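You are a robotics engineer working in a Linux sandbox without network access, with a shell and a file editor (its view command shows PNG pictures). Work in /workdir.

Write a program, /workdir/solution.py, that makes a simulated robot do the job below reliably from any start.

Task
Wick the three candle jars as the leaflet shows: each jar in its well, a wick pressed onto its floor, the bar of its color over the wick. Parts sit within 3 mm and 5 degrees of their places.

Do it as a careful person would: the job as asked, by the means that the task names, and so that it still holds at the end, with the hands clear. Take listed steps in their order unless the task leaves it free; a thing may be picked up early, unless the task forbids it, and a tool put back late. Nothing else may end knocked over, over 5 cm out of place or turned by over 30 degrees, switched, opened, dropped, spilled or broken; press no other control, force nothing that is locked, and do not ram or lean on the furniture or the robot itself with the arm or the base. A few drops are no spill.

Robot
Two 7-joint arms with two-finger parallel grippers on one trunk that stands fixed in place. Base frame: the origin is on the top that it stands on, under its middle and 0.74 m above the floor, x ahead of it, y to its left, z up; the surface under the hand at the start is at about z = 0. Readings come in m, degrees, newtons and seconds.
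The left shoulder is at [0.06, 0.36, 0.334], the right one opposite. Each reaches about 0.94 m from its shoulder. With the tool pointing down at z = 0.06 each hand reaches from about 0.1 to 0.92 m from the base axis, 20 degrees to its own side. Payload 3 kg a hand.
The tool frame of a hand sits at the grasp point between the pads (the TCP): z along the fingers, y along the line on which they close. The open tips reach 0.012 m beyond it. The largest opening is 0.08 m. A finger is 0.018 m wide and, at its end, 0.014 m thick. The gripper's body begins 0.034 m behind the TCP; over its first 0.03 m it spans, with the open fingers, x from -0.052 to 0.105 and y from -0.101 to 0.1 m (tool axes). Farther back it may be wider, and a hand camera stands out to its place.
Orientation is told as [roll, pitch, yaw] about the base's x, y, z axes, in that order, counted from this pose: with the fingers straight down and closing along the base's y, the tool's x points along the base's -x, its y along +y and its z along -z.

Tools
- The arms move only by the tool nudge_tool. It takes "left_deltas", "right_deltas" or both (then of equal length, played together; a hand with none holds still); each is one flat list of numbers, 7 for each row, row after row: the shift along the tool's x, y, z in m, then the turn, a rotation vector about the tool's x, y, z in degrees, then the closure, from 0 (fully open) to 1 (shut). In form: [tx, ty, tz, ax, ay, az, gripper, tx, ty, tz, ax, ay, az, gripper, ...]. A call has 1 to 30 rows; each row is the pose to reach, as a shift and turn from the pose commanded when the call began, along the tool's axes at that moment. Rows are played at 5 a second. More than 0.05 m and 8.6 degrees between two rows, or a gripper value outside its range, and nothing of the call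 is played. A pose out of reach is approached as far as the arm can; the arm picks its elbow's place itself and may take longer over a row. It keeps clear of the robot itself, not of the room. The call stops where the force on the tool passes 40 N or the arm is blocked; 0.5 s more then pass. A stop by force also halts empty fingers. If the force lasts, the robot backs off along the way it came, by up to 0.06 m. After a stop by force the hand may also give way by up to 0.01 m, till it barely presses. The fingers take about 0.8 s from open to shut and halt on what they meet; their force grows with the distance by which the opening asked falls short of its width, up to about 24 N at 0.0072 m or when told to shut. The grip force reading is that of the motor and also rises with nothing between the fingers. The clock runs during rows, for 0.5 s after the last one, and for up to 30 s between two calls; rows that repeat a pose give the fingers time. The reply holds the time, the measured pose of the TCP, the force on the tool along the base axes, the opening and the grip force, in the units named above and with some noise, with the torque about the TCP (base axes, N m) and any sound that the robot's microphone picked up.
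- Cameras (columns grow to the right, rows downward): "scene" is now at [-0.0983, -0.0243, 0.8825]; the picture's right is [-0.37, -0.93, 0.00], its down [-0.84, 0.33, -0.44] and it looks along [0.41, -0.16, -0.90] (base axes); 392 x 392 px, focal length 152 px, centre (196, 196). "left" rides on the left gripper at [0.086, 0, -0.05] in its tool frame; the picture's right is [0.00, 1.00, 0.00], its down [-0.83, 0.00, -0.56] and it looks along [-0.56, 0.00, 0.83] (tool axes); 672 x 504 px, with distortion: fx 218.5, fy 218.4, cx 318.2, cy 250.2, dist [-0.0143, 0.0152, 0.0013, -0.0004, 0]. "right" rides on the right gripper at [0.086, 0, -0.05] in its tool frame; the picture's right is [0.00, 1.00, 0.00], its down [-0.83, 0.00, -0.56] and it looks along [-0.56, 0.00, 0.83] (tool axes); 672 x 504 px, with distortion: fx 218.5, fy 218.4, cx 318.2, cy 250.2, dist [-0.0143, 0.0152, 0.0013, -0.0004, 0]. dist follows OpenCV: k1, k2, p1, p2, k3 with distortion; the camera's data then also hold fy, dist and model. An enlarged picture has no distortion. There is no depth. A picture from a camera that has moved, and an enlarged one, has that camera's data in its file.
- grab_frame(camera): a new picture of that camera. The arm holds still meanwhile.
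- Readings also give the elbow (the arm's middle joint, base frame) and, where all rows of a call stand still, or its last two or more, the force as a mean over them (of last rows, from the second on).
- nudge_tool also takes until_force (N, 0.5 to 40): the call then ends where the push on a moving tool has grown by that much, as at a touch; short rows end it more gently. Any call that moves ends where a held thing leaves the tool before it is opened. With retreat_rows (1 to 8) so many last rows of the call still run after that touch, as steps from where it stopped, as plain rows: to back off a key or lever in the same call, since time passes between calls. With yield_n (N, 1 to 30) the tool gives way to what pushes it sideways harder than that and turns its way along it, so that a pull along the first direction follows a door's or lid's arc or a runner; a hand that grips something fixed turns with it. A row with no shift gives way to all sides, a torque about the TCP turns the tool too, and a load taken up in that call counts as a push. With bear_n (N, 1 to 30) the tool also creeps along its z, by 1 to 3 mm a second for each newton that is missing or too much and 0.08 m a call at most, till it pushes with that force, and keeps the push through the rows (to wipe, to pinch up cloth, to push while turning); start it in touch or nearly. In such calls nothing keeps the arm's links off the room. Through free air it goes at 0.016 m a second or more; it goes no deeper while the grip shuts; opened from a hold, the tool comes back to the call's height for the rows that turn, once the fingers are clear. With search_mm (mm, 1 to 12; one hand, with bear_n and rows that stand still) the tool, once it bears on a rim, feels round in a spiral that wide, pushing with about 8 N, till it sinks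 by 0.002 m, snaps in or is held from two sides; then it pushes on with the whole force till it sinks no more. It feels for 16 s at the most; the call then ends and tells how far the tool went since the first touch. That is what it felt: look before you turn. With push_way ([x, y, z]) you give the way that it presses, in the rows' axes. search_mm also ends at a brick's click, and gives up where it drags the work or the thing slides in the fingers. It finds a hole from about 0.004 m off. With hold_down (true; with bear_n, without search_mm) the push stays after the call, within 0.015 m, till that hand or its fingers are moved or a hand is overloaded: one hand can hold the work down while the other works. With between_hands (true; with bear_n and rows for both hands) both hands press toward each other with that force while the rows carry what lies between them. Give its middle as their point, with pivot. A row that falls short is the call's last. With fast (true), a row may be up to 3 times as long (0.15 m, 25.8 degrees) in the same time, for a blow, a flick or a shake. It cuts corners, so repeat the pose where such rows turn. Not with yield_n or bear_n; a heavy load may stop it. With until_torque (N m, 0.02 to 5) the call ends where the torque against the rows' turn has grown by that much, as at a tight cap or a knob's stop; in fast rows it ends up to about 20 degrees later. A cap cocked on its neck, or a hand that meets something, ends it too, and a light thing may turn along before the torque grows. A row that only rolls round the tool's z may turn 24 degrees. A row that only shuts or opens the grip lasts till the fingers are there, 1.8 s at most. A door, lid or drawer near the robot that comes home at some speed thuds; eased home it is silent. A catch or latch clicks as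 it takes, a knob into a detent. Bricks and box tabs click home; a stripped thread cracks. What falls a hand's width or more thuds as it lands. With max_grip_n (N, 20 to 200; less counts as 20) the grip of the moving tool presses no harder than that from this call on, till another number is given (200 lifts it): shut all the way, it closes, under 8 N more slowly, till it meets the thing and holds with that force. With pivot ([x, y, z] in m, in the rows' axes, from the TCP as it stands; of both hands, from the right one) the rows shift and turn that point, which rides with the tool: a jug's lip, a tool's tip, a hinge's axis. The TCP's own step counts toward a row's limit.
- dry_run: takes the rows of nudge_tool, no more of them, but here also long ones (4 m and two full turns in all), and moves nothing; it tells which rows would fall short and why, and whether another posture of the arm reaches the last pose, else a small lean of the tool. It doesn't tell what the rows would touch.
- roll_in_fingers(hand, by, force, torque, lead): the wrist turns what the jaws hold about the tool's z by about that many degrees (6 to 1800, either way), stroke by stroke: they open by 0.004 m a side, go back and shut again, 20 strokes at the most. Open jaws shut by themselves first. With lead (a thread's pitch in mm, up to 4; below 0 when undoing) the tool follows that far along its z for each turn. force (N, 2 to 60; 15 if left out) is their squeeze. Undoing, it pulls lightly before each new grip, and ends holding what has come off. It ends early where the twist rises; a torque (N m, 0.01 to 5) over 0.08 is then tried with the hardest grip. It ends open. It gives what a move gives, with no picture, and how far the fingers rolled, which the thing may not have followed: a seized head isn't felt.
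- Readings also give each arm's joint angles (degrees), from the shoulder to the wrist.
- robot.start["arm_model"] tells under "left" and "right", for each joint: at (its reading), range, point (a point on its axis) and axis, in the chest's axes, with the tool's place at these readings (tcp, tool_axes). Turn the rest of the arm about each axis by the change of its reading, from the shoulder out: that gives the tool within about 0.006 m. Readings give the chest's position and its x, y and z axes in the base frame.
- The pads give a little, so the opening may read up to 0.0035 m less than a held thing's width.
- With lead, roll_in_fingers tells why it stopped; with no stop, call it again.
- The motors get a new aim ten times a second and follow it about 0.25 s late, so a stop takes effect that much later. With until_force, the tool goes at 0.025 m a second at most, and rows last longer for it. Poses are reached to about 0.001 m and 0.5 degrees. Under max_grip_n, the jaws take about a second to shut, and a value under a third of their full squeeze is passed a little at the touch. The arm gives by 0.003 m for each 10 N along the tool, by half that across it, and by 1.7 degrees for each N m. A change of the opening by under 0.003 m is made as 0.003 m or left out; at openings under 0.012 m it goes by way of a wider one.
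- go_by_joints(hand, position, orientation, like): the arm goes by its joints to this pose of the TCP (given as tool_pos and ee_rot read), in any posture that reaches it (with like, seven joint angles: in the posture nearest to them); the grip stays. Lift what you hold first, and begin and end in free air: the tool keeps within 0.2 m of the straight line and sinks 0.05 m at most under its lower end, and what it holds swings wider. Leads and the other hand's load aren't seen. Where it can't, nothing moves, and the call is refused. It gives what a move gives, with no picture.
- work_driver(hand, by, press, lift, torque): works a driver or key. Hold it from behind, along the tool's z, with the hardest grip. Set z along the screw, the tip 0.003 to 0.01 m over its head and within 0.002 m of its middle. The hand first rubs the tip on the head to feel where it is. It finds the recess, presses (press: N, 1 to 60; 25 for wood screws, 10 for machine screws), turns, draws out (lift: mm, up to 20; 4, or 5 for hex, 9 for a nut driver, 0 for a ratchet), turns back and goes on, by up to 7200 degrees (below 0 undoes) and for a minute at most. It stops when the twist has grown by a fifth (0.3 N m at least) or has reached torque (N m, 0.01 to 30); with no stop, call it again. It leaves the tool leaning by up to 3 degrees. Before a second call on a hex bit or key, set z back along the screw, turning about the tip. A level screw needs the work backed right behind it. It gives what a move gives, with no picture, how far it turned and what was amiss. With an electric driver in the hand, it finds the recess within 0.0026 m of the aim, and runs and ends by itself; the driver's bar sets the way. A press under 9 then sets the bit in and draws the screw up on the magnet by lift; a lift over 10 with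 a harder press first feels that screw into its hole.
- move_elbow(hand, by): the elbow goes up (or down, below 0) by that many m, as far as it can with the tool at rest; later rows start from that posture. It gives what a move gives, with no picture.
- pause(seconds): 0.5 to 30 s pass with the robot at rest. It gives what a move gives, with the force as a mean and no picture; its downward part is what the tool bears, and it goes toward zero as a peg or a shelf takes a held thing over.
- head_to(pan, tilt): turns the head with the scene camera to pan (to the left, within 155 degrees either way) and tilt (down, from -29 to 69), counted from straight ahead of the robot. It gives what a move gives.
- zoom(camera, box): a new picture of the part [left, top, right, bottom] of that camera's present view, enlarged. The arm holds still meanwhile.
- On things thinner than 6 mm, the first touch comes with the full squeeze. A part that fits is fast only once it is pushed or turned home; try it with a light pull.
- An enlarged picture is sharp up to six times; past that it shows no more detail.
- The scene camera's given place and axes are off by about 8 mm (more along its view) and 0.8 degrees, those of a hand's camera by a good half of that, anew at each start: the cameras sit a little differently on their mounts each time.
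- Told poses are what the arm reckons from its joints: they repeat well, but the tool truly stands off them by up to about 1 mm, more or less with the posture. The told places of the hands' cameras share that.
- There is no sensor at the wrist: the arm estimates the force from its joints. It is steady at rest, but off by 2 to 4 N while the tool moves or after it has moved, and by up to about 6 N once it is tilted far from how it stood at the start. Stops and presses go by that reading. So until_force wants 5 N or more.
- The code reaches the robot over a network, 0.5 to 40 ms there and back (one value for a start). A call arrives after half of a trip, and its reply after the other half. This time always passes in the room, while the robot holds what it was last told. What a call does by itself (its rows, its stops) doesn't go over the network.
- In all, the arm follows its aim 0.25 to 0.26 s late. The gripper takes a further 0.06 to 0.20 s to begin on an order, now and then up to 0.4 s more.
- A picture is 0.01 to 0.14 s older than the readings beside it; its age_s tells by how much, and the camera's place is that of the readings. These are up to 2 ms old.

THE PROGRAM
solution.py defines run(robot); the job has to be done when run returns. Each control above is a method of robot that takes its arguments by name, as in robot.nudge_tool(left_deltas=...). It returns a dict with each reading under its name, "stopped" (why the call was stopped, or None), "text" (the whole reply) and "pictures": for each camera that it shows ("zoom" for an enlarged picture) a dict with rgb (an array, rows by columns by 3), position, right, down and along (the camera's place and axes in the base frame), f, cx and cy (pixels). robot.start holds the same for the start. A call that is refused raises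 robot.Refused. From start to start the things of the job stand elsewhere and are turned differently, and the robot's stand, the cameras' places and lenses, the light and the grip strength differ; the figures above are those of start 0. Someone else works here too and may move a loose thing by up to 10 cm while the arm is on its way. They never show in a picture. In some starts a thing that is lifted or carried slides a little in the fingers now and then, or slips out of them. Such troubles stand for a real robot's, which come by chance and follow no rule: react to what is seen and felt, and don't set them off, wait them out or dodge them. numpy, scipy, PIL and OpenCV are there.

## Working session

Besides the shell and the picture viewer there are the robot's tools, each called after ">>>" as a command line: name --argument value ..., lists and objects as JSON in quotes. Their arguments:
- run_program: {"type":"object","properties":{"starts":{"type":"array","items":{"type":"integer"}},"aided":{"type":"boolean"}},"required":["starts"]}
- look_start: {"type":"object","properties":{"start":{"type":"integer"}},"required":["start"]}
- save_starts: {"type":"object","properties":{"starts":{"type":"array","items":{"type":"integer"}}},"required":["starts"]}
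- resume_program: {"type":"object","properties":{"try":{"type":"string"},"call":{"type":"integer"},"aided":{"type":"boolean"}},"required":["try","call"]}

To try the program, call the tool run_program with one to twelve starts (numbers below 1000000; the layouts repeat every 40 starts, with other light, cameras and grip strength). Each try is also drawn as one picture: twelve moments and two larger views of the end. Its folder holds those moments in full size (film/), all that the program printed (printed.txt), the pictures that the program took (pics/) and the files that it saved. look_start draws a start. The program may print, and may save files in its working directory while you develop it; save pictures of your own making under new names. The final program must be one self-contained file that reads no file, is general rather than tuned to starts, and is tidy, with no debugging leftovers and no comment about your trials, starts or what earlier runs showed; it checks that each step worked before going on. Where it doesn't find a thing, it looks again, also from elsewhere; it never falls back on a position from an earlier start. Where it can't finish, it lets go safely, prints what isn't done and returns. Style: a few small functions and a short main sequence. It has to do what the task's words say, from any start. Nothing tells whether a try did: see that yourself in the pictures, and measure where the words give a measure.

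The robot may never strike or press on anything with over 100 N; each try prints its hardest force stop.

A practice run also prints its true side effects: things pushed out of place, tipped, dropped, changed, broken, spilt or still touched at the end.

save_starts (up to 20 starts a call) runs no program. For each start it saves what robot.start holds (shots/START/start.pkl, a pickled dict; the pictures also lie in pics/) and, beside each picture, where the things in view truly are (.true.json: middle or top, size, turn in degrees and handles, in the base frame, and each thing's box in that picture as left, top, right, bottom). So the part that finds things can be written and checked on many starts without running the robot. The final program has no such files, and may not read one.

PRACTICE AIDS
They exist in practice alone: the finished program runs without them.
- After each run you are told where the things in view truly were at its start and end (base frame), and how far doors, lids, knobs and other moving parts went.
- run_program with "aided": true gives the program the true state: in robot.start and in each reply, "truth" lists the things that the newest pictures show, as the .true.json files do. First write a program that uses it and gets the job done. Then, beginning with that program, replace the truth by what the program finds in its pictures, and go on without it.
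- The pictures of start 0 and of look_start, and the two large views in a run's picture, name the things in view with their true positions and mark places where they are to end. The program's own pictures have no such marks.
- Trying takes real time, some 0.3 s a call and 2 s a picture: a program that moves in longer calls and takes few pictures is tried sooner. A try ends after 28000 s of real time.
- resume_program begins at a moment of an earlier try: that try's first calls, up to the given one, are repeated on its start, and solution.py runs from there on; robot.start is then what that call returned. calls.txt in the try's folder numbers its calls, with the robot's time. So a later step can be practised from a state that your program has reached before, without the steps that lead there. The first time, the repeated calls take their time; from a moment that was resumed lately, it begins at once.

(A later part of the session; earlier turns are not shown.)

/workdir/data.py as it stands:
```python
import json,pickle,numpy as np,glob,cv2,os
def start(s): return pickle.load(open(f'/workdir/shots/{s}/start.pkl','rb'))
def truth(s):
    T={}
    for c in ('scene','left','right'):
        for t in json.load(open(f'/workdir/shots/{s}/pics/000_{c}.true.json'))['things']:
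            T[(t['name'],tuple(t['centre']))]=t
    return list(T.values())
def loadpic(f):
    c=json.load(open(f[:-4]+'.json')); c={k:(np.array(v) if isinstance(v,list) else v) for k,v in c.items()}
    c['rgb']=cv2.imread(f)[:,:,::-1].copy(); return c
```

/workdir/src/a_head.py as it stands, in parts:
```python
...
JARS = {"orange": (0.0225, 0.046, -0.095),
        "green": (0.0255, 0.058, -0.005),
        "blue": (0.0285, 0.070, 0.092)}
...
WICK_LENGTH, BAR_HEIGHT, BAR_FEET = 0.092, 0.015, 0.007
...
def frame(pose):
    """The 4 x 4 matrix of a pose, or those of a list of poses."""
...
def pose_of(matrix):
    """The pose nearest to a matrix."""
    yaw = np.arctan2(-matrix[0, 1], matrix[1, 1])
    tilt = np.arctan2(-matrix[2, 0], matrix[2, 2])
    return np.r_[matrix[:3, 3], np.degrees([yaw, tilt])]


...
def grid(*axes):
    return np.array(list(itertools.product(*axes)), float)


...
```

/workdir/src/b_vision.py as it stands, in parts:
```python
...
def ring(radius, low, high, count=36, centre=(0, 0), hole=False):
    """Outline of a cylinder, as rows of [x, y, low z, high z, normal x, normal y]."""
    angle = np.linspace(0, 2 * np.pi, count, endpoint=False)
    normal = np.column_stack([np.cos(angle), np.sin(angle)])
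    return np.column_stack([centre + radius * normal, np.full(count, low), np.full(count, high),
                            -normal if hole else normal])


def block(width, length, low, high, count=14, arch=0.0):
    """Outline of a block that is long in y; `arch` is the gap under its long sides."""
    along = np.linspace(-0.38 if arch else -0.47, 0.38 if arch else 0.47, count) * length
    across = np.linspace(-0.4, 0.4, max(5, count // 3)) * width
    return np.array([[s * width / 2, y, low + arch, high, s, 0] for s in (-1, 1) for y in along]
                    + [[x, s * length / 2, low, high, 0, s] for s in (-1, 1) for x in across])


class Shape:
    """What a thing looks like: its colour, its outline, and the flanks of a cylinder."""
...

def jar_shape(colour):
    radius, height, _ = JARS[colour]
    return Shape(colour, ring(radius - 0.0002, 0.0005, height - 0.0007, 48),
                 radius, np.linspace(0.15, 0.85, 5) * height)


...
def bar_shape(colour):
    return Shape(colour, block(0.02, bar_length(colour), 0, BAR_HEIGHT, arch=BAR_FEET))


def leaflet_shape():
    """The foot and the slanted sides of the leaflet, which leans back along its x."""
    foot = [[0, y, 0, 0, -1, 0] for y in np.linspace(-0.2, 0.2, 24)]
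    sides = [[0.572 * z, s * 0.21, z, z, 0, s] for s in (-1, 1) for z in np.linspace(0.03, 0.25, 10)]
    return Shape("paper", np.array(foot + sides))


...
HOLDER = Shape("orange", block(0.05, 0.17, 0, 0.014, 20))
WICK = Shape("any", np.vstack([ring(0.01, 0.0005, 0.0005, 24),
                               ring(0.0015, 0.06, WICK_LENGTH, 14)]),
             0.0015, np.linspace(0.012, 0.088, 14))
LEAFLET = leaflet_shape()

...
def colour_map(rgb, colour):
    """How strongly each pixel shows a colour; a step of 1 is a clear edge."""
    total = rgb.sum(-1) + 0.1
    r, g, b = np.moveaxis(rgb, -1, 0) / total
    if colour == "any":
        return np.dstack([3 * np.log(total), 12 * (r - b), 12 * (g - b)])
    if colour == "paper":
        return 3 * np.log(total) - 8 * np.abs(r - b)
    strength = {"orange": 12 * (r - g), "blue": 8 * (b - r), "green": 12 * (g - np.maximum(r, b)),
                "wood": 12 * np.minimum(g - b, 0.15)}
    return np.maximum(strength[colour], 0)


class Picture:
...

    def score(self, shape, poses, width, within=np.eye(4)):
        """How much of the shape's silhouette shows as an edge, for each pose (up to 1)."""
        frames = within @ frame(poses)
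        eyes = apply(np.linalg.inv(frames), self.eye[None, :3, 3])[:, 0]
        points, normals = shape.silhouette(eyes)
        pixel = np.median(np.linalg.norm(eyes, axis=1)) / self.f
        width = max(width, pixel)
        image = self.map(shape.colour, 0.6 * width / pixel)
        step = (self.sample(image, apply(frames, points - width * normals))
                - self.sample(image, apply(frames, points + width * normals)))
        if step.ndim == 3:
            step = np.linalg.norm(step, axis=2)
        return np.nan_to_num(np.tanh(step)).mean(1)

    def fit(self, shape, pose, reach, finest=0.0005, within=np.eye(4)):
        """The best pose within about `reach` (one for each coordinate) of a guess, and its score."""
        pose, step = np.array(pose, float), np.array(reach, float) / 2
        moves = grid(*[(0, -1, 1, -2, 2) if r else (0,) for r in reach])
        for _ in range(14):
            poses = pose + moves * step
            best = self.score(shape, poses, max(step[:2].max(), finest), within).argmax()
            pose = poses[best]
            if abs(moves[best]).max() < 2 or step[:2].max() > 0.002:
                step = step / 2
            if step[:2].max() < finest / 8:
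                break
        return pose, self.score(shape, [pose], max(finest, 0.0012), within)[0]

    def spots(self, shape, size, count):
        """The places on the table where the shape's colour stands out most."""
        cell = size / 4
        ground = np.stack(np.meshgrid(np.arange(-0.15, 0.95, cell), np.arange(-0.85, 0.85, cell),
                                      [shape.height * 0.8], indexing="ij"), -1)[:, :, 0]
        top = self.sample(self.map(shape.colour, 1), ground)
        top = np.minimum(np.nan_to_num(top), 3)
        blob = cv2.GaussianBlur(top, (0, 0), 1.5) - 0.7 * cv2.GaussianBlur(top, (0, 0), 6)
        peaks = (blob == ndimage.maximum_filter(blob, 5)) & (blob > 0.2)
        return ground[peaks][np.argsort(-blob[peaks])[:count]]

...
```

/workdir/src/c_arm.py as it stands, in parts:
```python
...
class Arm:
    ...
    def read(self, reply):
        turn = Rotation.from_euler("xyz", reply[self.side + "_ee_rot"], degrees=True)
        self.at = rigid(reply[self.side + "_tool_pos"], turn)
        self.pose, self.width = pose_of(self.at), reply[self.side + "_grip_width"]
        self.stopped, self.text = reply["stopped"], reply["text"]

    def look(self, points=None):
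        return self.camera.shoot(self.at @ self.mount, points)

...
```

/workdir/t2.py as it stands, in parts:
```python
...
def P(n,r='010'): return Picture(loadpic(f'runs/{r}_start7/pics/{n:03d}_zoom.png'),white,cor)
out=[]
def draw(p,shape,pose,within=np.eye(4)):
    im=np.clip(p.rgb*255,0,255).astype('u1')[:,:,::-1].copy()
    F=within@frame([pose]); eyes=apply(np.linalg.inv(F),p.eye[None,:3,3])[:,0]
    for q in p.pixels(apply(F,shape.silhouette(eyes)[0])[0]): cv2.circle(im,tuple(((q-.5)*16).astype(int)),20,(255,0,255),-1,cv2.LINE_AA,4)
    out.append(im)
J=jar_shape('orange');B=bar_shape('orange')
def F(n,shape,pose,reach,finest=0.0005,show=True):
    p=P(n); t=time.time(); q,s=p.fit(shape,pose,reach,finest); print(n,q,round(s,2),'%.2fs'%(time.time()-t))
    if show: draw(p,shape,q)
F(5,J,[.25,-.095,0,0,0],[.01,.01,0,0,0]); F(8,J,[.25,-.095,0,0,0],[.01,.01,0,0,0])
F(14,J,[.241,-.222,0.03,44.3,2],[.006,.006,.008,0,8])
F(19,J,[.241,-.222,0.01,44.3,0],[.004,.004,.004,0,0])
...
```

View /workdir/v.png

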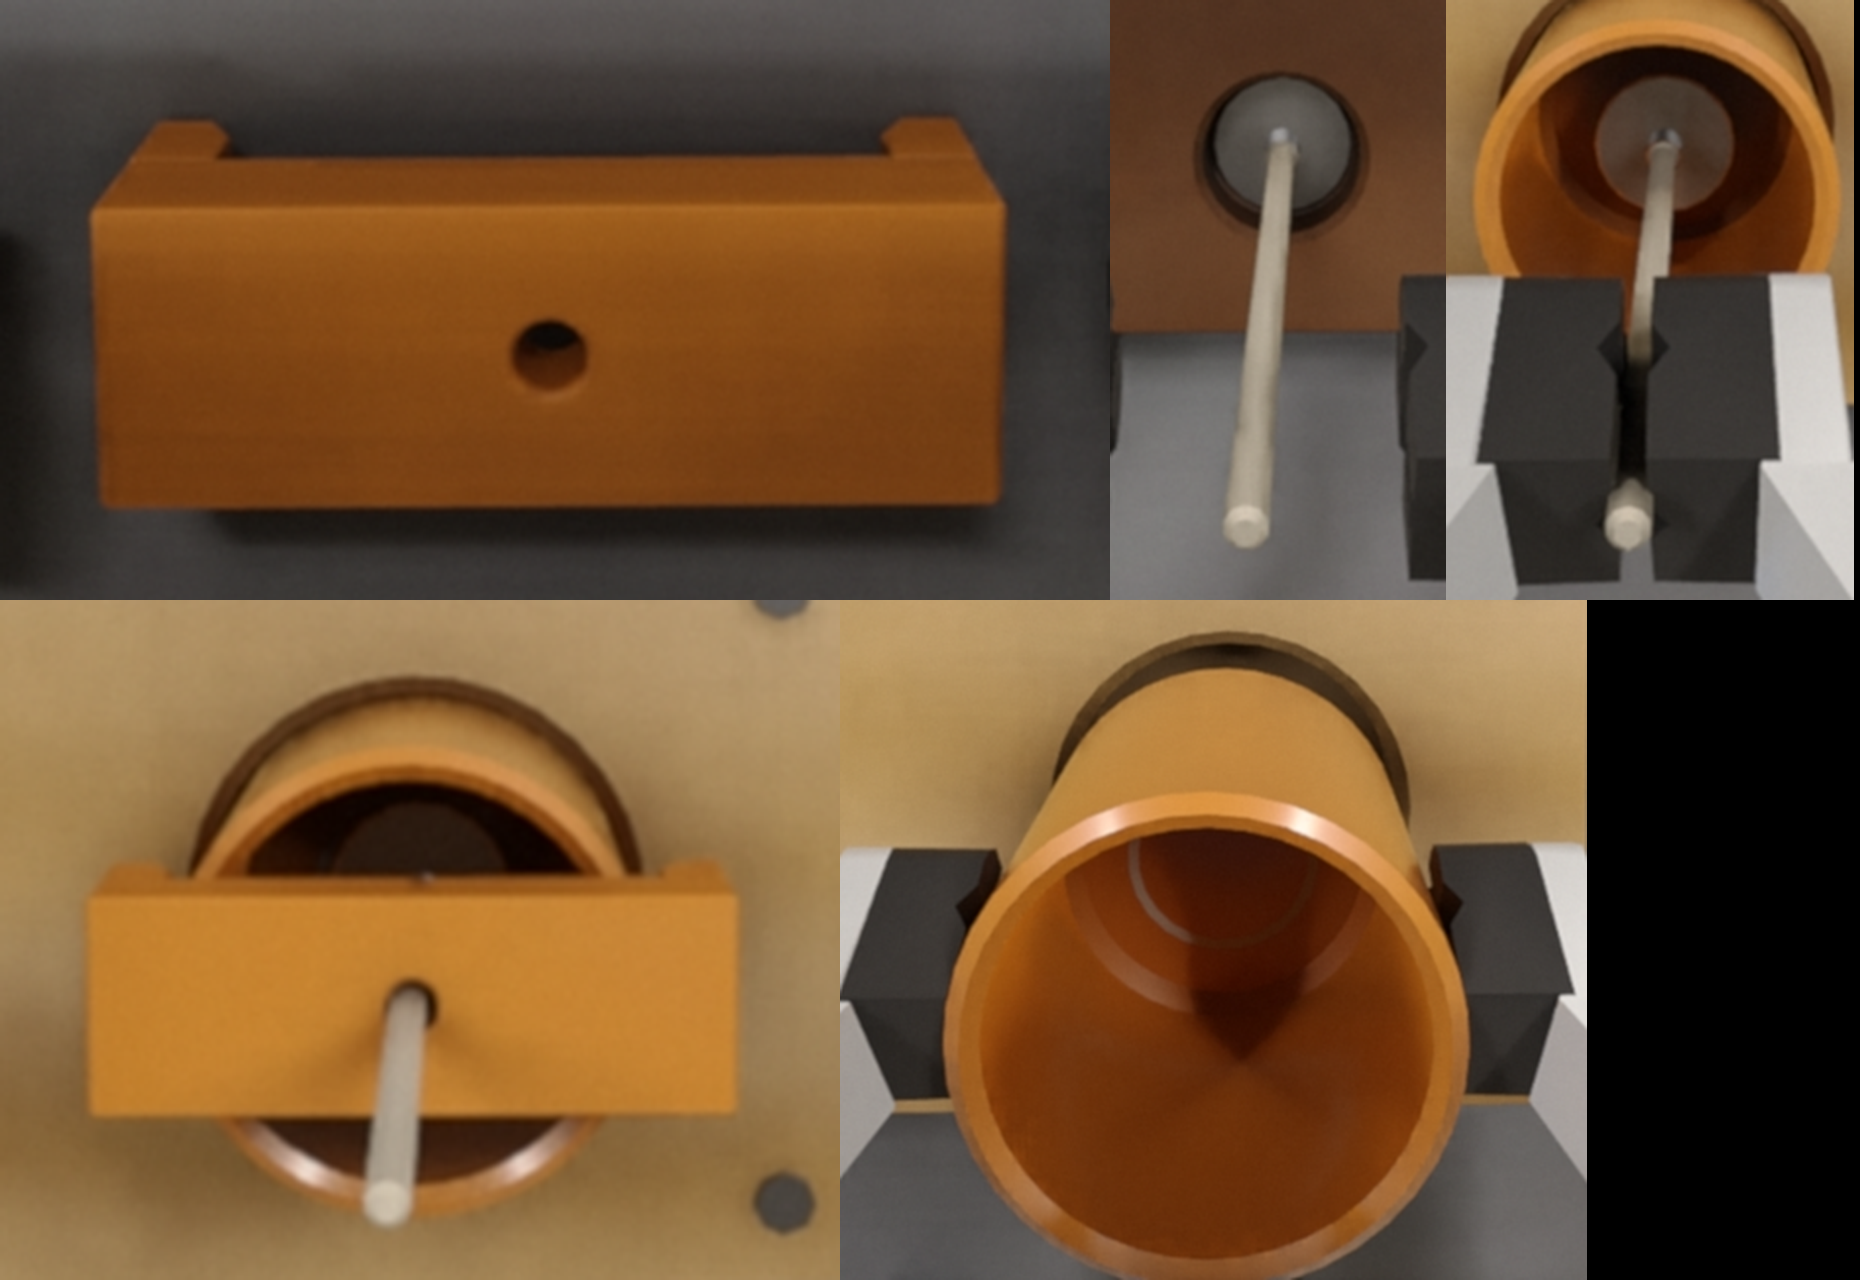

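```bash
cd /workdir && python3 - <<'EOF'
s=open('/workdir/src/b_vision.py').read()
old=s[s.index("def jar_shape("):s.index("def leaflet_shape(")]
new='''def jar_shapes(colour):
    """A jar as a patch of colour, and with its inner edges for a close look."""
    radius, height, _ = JARS[colour]
    outside, flanks = ring(radius, 0.0005, height - 0.001, 48), np.linspace(0.15, 0.85, 5) * height
    inside = ring(radius - 0.003, height, height, 48, hole=True)
    return Shape(colour, outside, radius, flanks), Shape("any", np.vstack([outside, inside]), radius, flanks)


def bar_shapes(colour, length):
    """A bar as a patch of colour, and with its inner edges for a close look."""
    outside = block(0.02, length, 0, BAR_HEIGHT, arch=BAR_FEET)
    inside = [block(0.02, length, BAR_HEIGHT, BAR_HEIGHT), ring(0.00225, BAR_HEIGHT, BAR_HEIGHT, 20, hole=True),
              [[x, y * length / 2, 0, BAR_HEIGHT, np.sign(x), 0]
               for x in (-0.01, 0.01) for y in (-0.96, -0.92, -0.88, 0.88, 0.92, 0.96)]]
    return Shape(colour, outside), Shape("any", np.vstack([outside, *inside]))


'''
s=s.replace(old,new)
old=s[s.index('WICK = Shape('):s.index('LEAFLET = ')]
new='''WICK = Shape("any", np.vstack([ring(0.01, 0.0005, 0.001, 36), ring(0.0015, 0.04, WICK_LENGTH - 0.0005, 24)]),
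             0.0014, np.linspace(0.012, 0.07, 10))
'''
s=s.replace(old,new)
s=s.replace("def score(self, shape, poses, width, within=np.eye(4)):","def score(self, shape, poses, width, within=np.eye(4), limit=np.tanh):")
s=s.replace("return np.nan_to_num(np.tanh(step)).mean(1)","return np.nan_to_num(limit(step)).mean(1)")
s=s.replace("best = self.score(shape, poses, max(step[:2].max(), finest), within).argmax()","best = self.score(shape, poses, max(step[:2].max(), finest), within, np.arcsinh).argmax()")
open('/workdir/src/b_vision.py','w').write(s)
s=open('t2.py').read()
s=s.replace("J=jar_shape('orange');B=bar_shape('orange')","J=jar_shapes('orange')[1];B=bar_shapes('orange',.058)[1]").replace("finest=0.0005","finest=0.0003")
s=s.replace("F(5,J,[.25,-.095,0,0,0],[.01,.01,0,0,0]); F(8,J,[.25,-.095,0,0,0],[.01,.01,0,0,0])","F(5,J,[.25,-.098,0,0,0],[.004,.004,0,0,0]); F(8,J,[.25,-.098,0,54,0],[.004,.004,0.004,0,4])")
s=s.replace("F(14,J,[.241,-.222,0.03,44.3,2],[.006,.006,.008,0,8])","F(14,J,[.241,-.222,0.03,44.3,2],[.004,.004,.006,0,6])")
open('t2.py','w').write(s)
EOF
python3 t2.py | head -16
```

```text
[248.375  239.9707 236.711 ]
5 [ 0.2478 -0.1001  0.      0.      0.    ] 0.96 0.10s
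8 [ 0.2481 -0.0996 -0.0023 54.     -0.1875] 0.92 0.35s
14 [ 0.2386 -0.2213  0.0308 44.3    -1.2812] 0.93 0.24s
19 [ 0.2391 -0.2216  0.0058 44.3     0.    ] 0.93 0.14s
22 [   0.5897   -0.4645    0.     -108.2344    0.    ] 0.77 0.11s
22 [ 0.5378 -0.4474  0.006  72.      0.    ] 0.92 0.07s
26 [ 0.5373 -0.4472  0.006  72.      0.    ] 0.91 0.09s
32 [ 0.2376 -0.2214  0.0793 44.3    -3.75  ] 0.93 0.23s
36 [ 0.24   -0.2203  0.0259 44.3    -3.375 ] 0.95 0.22s
48 [ 0.2381 -0.2219  0.017  44.3    -0.0938] 0.9 0.09s
52 [  0.479   -0.2318   0.     -22.5625   0.    ] 0.97 0.17s
56 [  0.4789  -0.2314   0.     -22.4688   0.    ] 0.95 0.18s
65 [  0.2404  -0.2194   0.1189  44.3    -22.1875] 0.91 0.43s
67 [ 0.2382 -0.2215  0.0809 44.3    -1.7969] 0.91 0.38s
74 [ 0.2371 -0.2219  0.0495 43.55    0.    ] 0.9 0.24s
```

View /workdir/v.png

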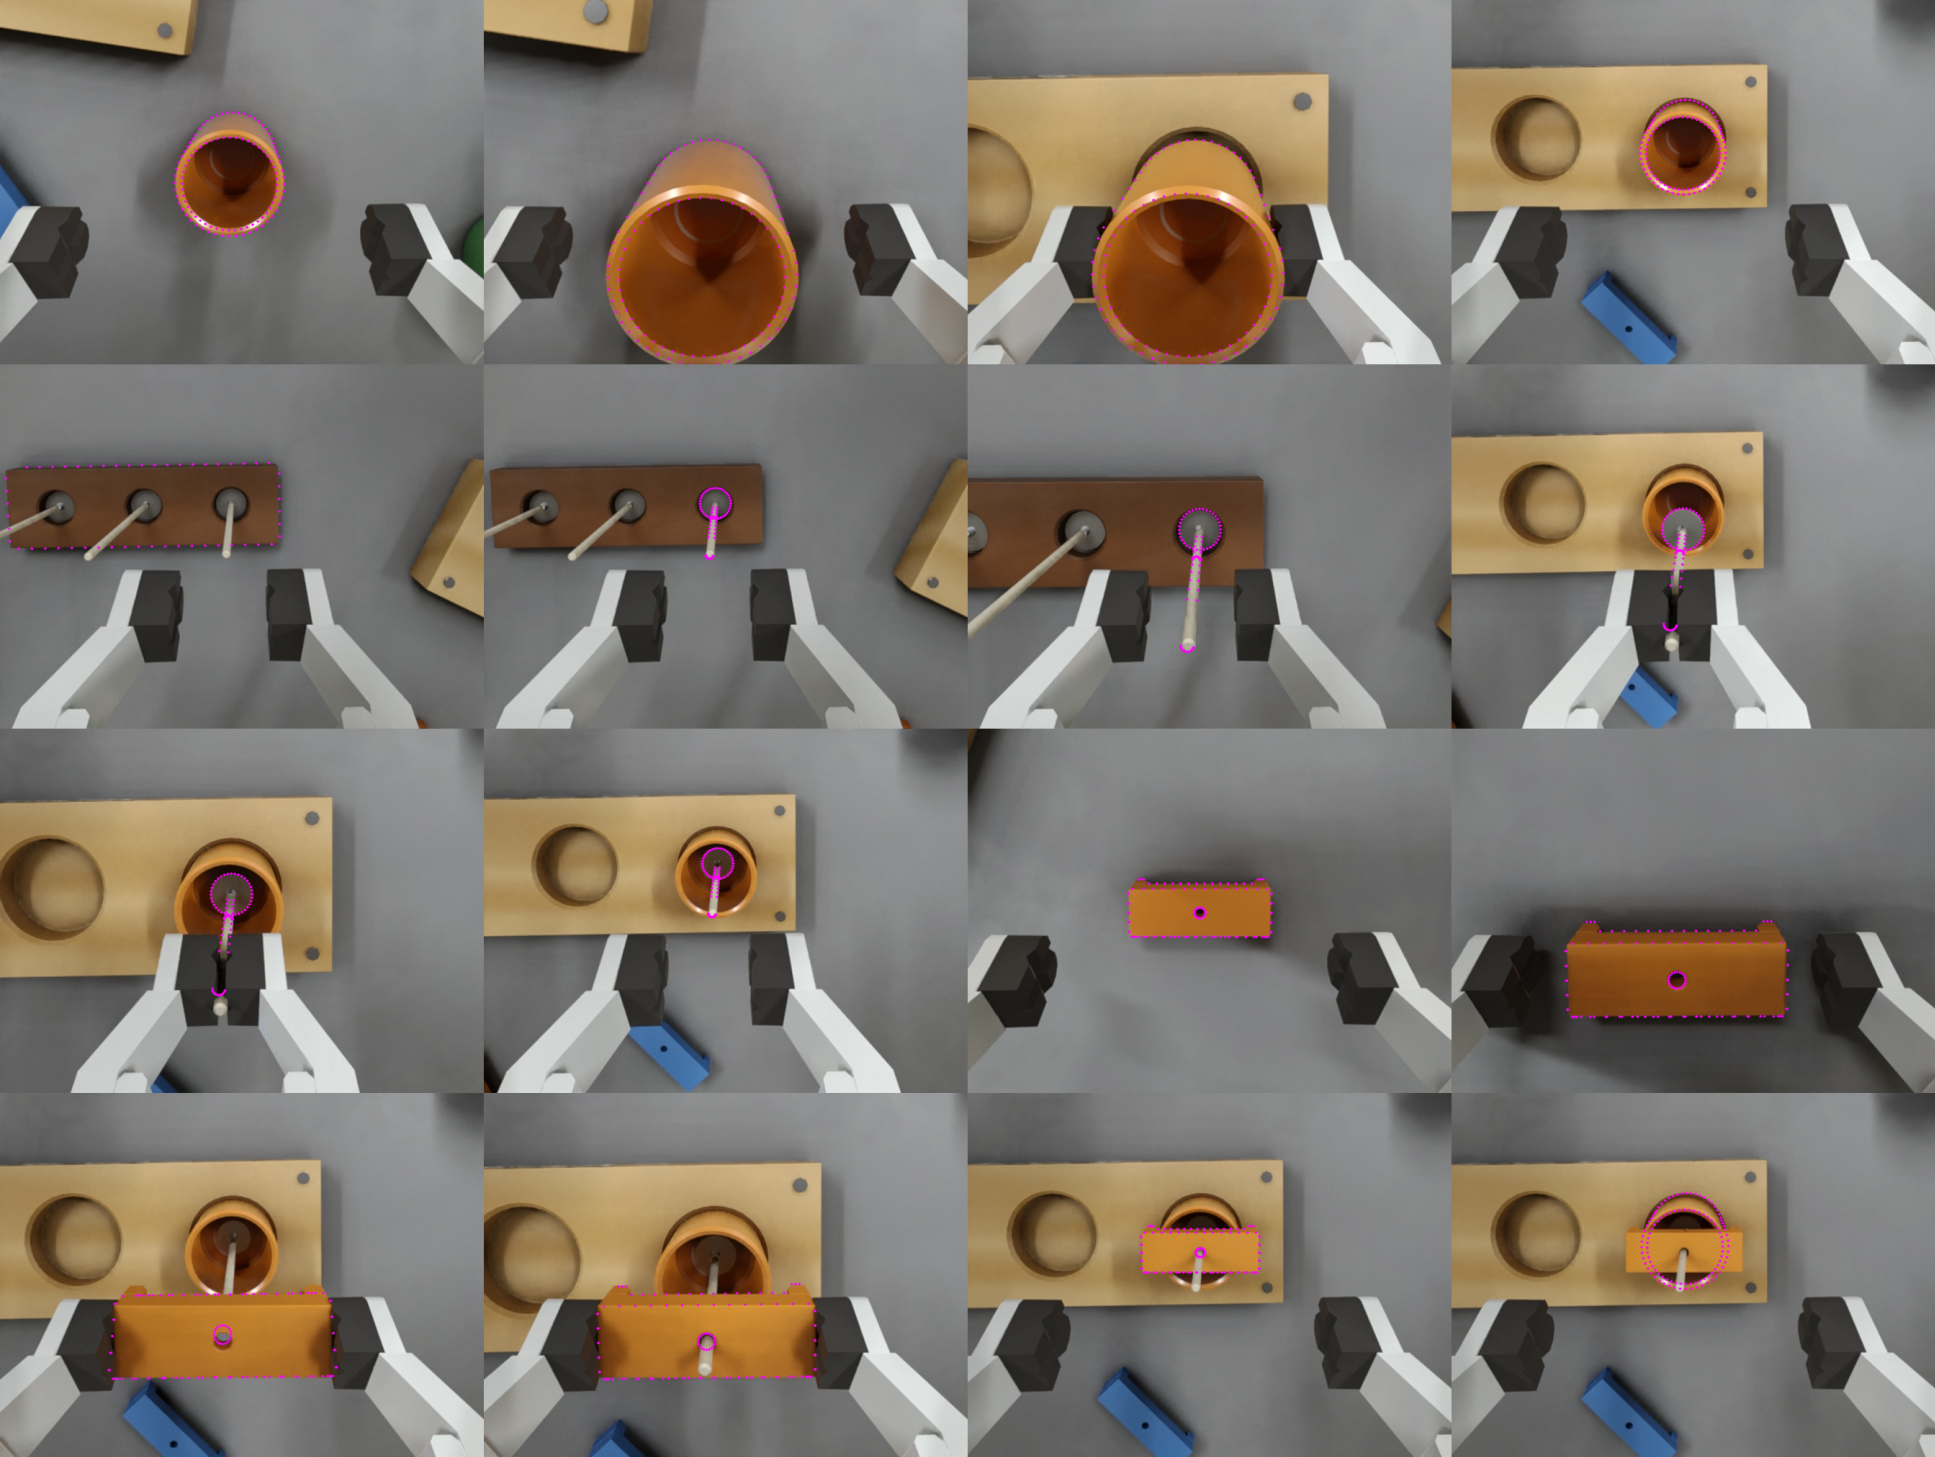

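```bash
cd /workdir && cat > t3.py <<'EOF'
exec(open('t2.py').read().split("F(5,")[0])
def scan(n,pose,z,rs,lab):
    p=P(n); o=[]
    for r in rs:
        sh=Shape('any',ring(r,z,z,60)); q,_=p.fit(sh,pose,[.0006,.0006,0,0,0],.0002); o.append((p.score(sh,[q],.0002,limit=np.arcsinh)[0],r,q[:2]))
    print(lab,n,max(o,key=lambda x:x[0]))
for n,pose,in ((5,[.2478,-.1001,0,0,0]),(8,[.2477,-.1001,0,0,0]),(19,[.2385,-.2218,0.01,0,0])):
    scan(n,pose,.046,np.arange(.018,.0205,.0001),'inner'); scan(n,pose,.045,np.arange(.0215,.0235,.0001),'outer')
for n,pose in ((22,[.5378,-.4474,.006,0,0]),(26,[.5373,-.4472,.006,0,0]),(48,[.2381,-.2219,.017,0,0]),(32,[.2378,-.2214,.078,0,0])):
    scan(n,pose,.001,np.arange(.0092,.0106,.0001),'tab')
    scan(n,pose,.091,np.arange(.001,.002,.0001),'tip')
EOF
python3 t3.py
```

```text
[248.375  239.9707 236.711 ]
inner 5 (np.float32(1.8211404), np.float64(0.018999999999999993), array([ 0.2475, -0.1004]))
outer 5 (np.float32(1.4532342), np.float64(0.022399999999999993), array([ 0.2478, -0.1002]))
inner 8 (np.float32(1.5019588), np.float64(0.018899999999999993), array([ 0.247 , -0.1008]))
outer 8 (np.float32(1.2746329), np.float64(0.022299999999999993), array([ 0.2474, -0.1002]))
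inner 19 (np.float32(1.8007098), np.float64(0.018999999999999993), array([ 0.2382, -0.2223]))
outer 19 (np.float32(0.9319557), np.float64(0.02289999999999999), array([ 0.237 , -0.2233]))
tab 22 (np.float32(1.4545712), np.float64(0.009799999999999996), array([ 0.5379, -0.4475]))
tip 22 (np.float32(1.0352175), np.float64(0.0017000000000000003), array([ 0.5375, -0.4476]))
tab 26 (np.float32(1.4015106), np.float64(0.009699999999999997), array([ 0.5375, -0.4472]))
tip 26 (np.float32(0.8748855), np.float64(0.0016000000000000003), array([ 0.537, -0.447]))
tab 48 (np.float32(1.1478833), np.float64(0.010599999999999991), array([ 0.2391, -0.2228]))
tip 48 (np.float32(1.4529233), np.float64(0.0017000000000000003), array([ 0.2377, -0.2218]))
tab 32 (np.float32(1.7745181), np.float64(0.010199999999999994), array([ 0.238 , -0.2214]))
tip 32 (np.float32(1.485751), np.float64(0.0017000000000000003), array([ 0.2375, -0.2214]))
```

```bash
cd /workdir && python3 - <<'EOF'
s=open('/workdir/src/b_vision.py').read()
s=s.replace("inside = ring(radius - 0.003, height, height, 48, hole=True)","inside = ring(radius - 0.0034, height - 0.001, height - 0.001, 48, hole=True)")
old=s[s.index('WICK = Shape('):s.index('LEAFLET = ')]
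new='''WICK = Shape("pale", np.vstack([ring(0.0099, 0.0005, 0.001, 36), ring(0.0016, 0.04, 0.0905, 24)]),
             0.0014, np.r_[np.linspace(0.012, 0.065, 8), 0.088, 0.09])
'''
s=s.replace(old,new).replace('"paper"','"pale"').replace("3 * np.log(total) - 8 * np.abs(r - b)","3 * np.log(total) - 8 * np.ptp(rgb, axis=-1) / total")
s=s.replace('''    def spots(''','''    def fit_held(self, shape, within):
        """The pose of a thing in the fingers, given the frame that it was last known to have."""
        poses = grid(np.arange(-10, 10.1, 0.8) / 1000, [0], np.arange(-15, 6.1, 1.5) / 1000, [0],
                     np.arange(-12, 12.1, 1.5))
        doubt = np.linalg.norm(poses * [8, 0, 8, 0, 0.008], axis=1)
        scores = np.hstack([self.score(shape, part, 0.0006, within, np.arcsinh)
                            for part in np.array_split(poses, 8)]) - doubt
        return self.fit(shape, poses[scores.argmax()], [0.0008, 0.0008, 0.0015, 0, 1.5], 0.0003, within)

    def spots(''')
open('/workdir/src/b_vision.py','w').write(s)
EOF
cat > t3.py <<'EOF'
exec(open('t2.py').read().split("F(5,")[0])
def H(n,shape,pose):
    p=P(n)
    for d in ([0,0,0,0,0],[.004,0,.008,0,5],[-.006,0,-.003,0,-8]):
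        W=frame(pose)@frame(d); t=time.time(); q,s=p.fit_held(shape,W); r=pose_of(W@frame(q)); print(n,r,round(s,2),'%.2fs'%(time.time()-t))
    draw(p,shape,r)
H(11,J,[.2475,-.0995,.044,54,0]);H(14,J,[.2387,-.2213,.032,44.3,0]);H(16,J,[.2387,-.2215,.01,44.3,0])
H(29,WICK,[.5366,-.4467,.078,72,0]);H(32,WICK,[.238,-.2214,.078,44.3,0]);H(36,WICK,[.2387,-.221,.028,44.3,0]);H(38,WICK,[.2382,-.2212,.017,44.3,0]);H(44,WICK,[.2385,-.221,.024,44.3,0])
H(60,B,[.478,-.232,.122,-22,0]);H(65,B,[.2386,-.221,.117,44.3,0]);H(67,B,[.238,-.2217,.083,44.3,0]);H(69,B,[.238,-.2213,.049,44.3,0])
cv2.imwrite('v.png',cv2.resize(np.vstack([np.hstack(out[k:k+4]) for k in range(0,12,4)]),None,fx=.72,fy=.72,interpolation=cv2.INTER_AREA))
EOF
python3 t3.py
```

```text
[248.375  239.9707 236.711 ]
11 [ 0.2475 -0.0996  0.0434 54.     -0.9375] 0.91 0.36s
11 [ 0.2475 -0.0996  0.0434 54.     -0.9062] 0.91 0.40s
11 [ 0.2475 -0.0996  0.0434 54.     -0.875 ] 0.91 0.33s
14 [ 0.2382 -0.2215  0.0319 44.3    -0.    ] 0.91 0.41s
14 [ 0.2383 -0.2215  0.0318 44.3    -0.0625] 0.91 0.43s
14 [ 0.2382 -0.2214  0.0319 44.3    -0.0313] 0.91 0.33s
16 [ 0.2385 -0.2214  0.0099 44.3    -0.375 ] 0.89 0.41s
16 [ 0.2386 -0.2214  0.0098 44.3    -0.3438] 0.89 0.39s
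16 [ 0.2385 -0.2214  0.0098 44.3    -0.4063] 0.89 0.36s
29 [ 0.5362 -0.4479  0.0798 72.     -0.4687] 0.65 0.41s
29 [ 0.5362 -0.4479  0.0798 72.     -0.4375] 0.65 0.25s
29 [ 0.5362 -0.4479  0.0798 72.     -0.5   ] 0.65 0.22s
32 [ 0.237  -0.222   0.0816 44.3    -0.9375] 0.9 0.46s
32 [ 0.2371 -0.2218  0.0811 44.3    -0.8125] 0.9 0.18s
32 [ 0.237  -0.2219  0.0814 44.3    -0.875 ] 0.9 0.18s
36 [ 0.2392 -0.2209  0.0292 44.3    -0.75  ] 0.93 0.32s
36 [ 0.2394 -0.2208  0.0285 44.3    -0.5313] 0.92 0.17s
36 [ 0.2393 -0.2208  0.0285 44.3    -0.5   ] 0.92 0.14s
38 [ 0.2391 -0.2203  0.0134 44.3     0.75  ] 0.68 0.32s
38 [ 0.2391 -0.2202  0.0133 44.3     0.7812] 0.69 0.18s
38 [ 0.2392 -0.2202  0.0131 44.3     0.8125] 0.69 0.16s
44 [ 0.2395 -0.2202  0.0194 44.3     1.5   ] 0.68 0.28s
44 [ 0.2394 -0.2203  0.02   44.3     1.3438] 0.68 0.17s
44 [ 0.2394 -0.2203  0.02   44.3     1.375 ] 0.68 0.18s
60 [  0.4782  -0.2323   0.1204 -22.      -1.2188] 0.89 0.29s
60 [  0.4782  -0.2323   0.1204 -22.      -1.2813] 0.89 0.28s
60 [  0.4782  -0.2323   0.1204 -22.      -1.4375] 0.89 0.28s
65 [ 0.2385 -0.2213  0.1163 44.3    -0.75  ] 0.92 0.41s
65 [ 0.2385 -0.2213  0.1162 44.3    -0.9062] 0.92 0.33s
65 [ 0.2385 -0.2213  0.1162 44.3    -0.9688] 0.92 0.32s
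67 [ 0.2382 -0.2215  0.0808 44.3    -1.875 ] 0.91 0.33s
67 [ 0.2381 -0.2215  0.0809 44.3    -1.75  ] 0.91 0.24s
67 [ 0.2382 -0.2215  0.0809 44.3    -1.625 ] 0.91 0.25s
69 [ 0.2378 -0.2212  0.0475 44.3    -1.125 ] 0.91 0.30s
69 [ 0.2378 -0.2212  0.0475 44.3    -1.0938] 0.91 0.25s
69 [ 0.2378 -0.2212  0.0475 44.3    -1.1562] 0.91 0.25s
```

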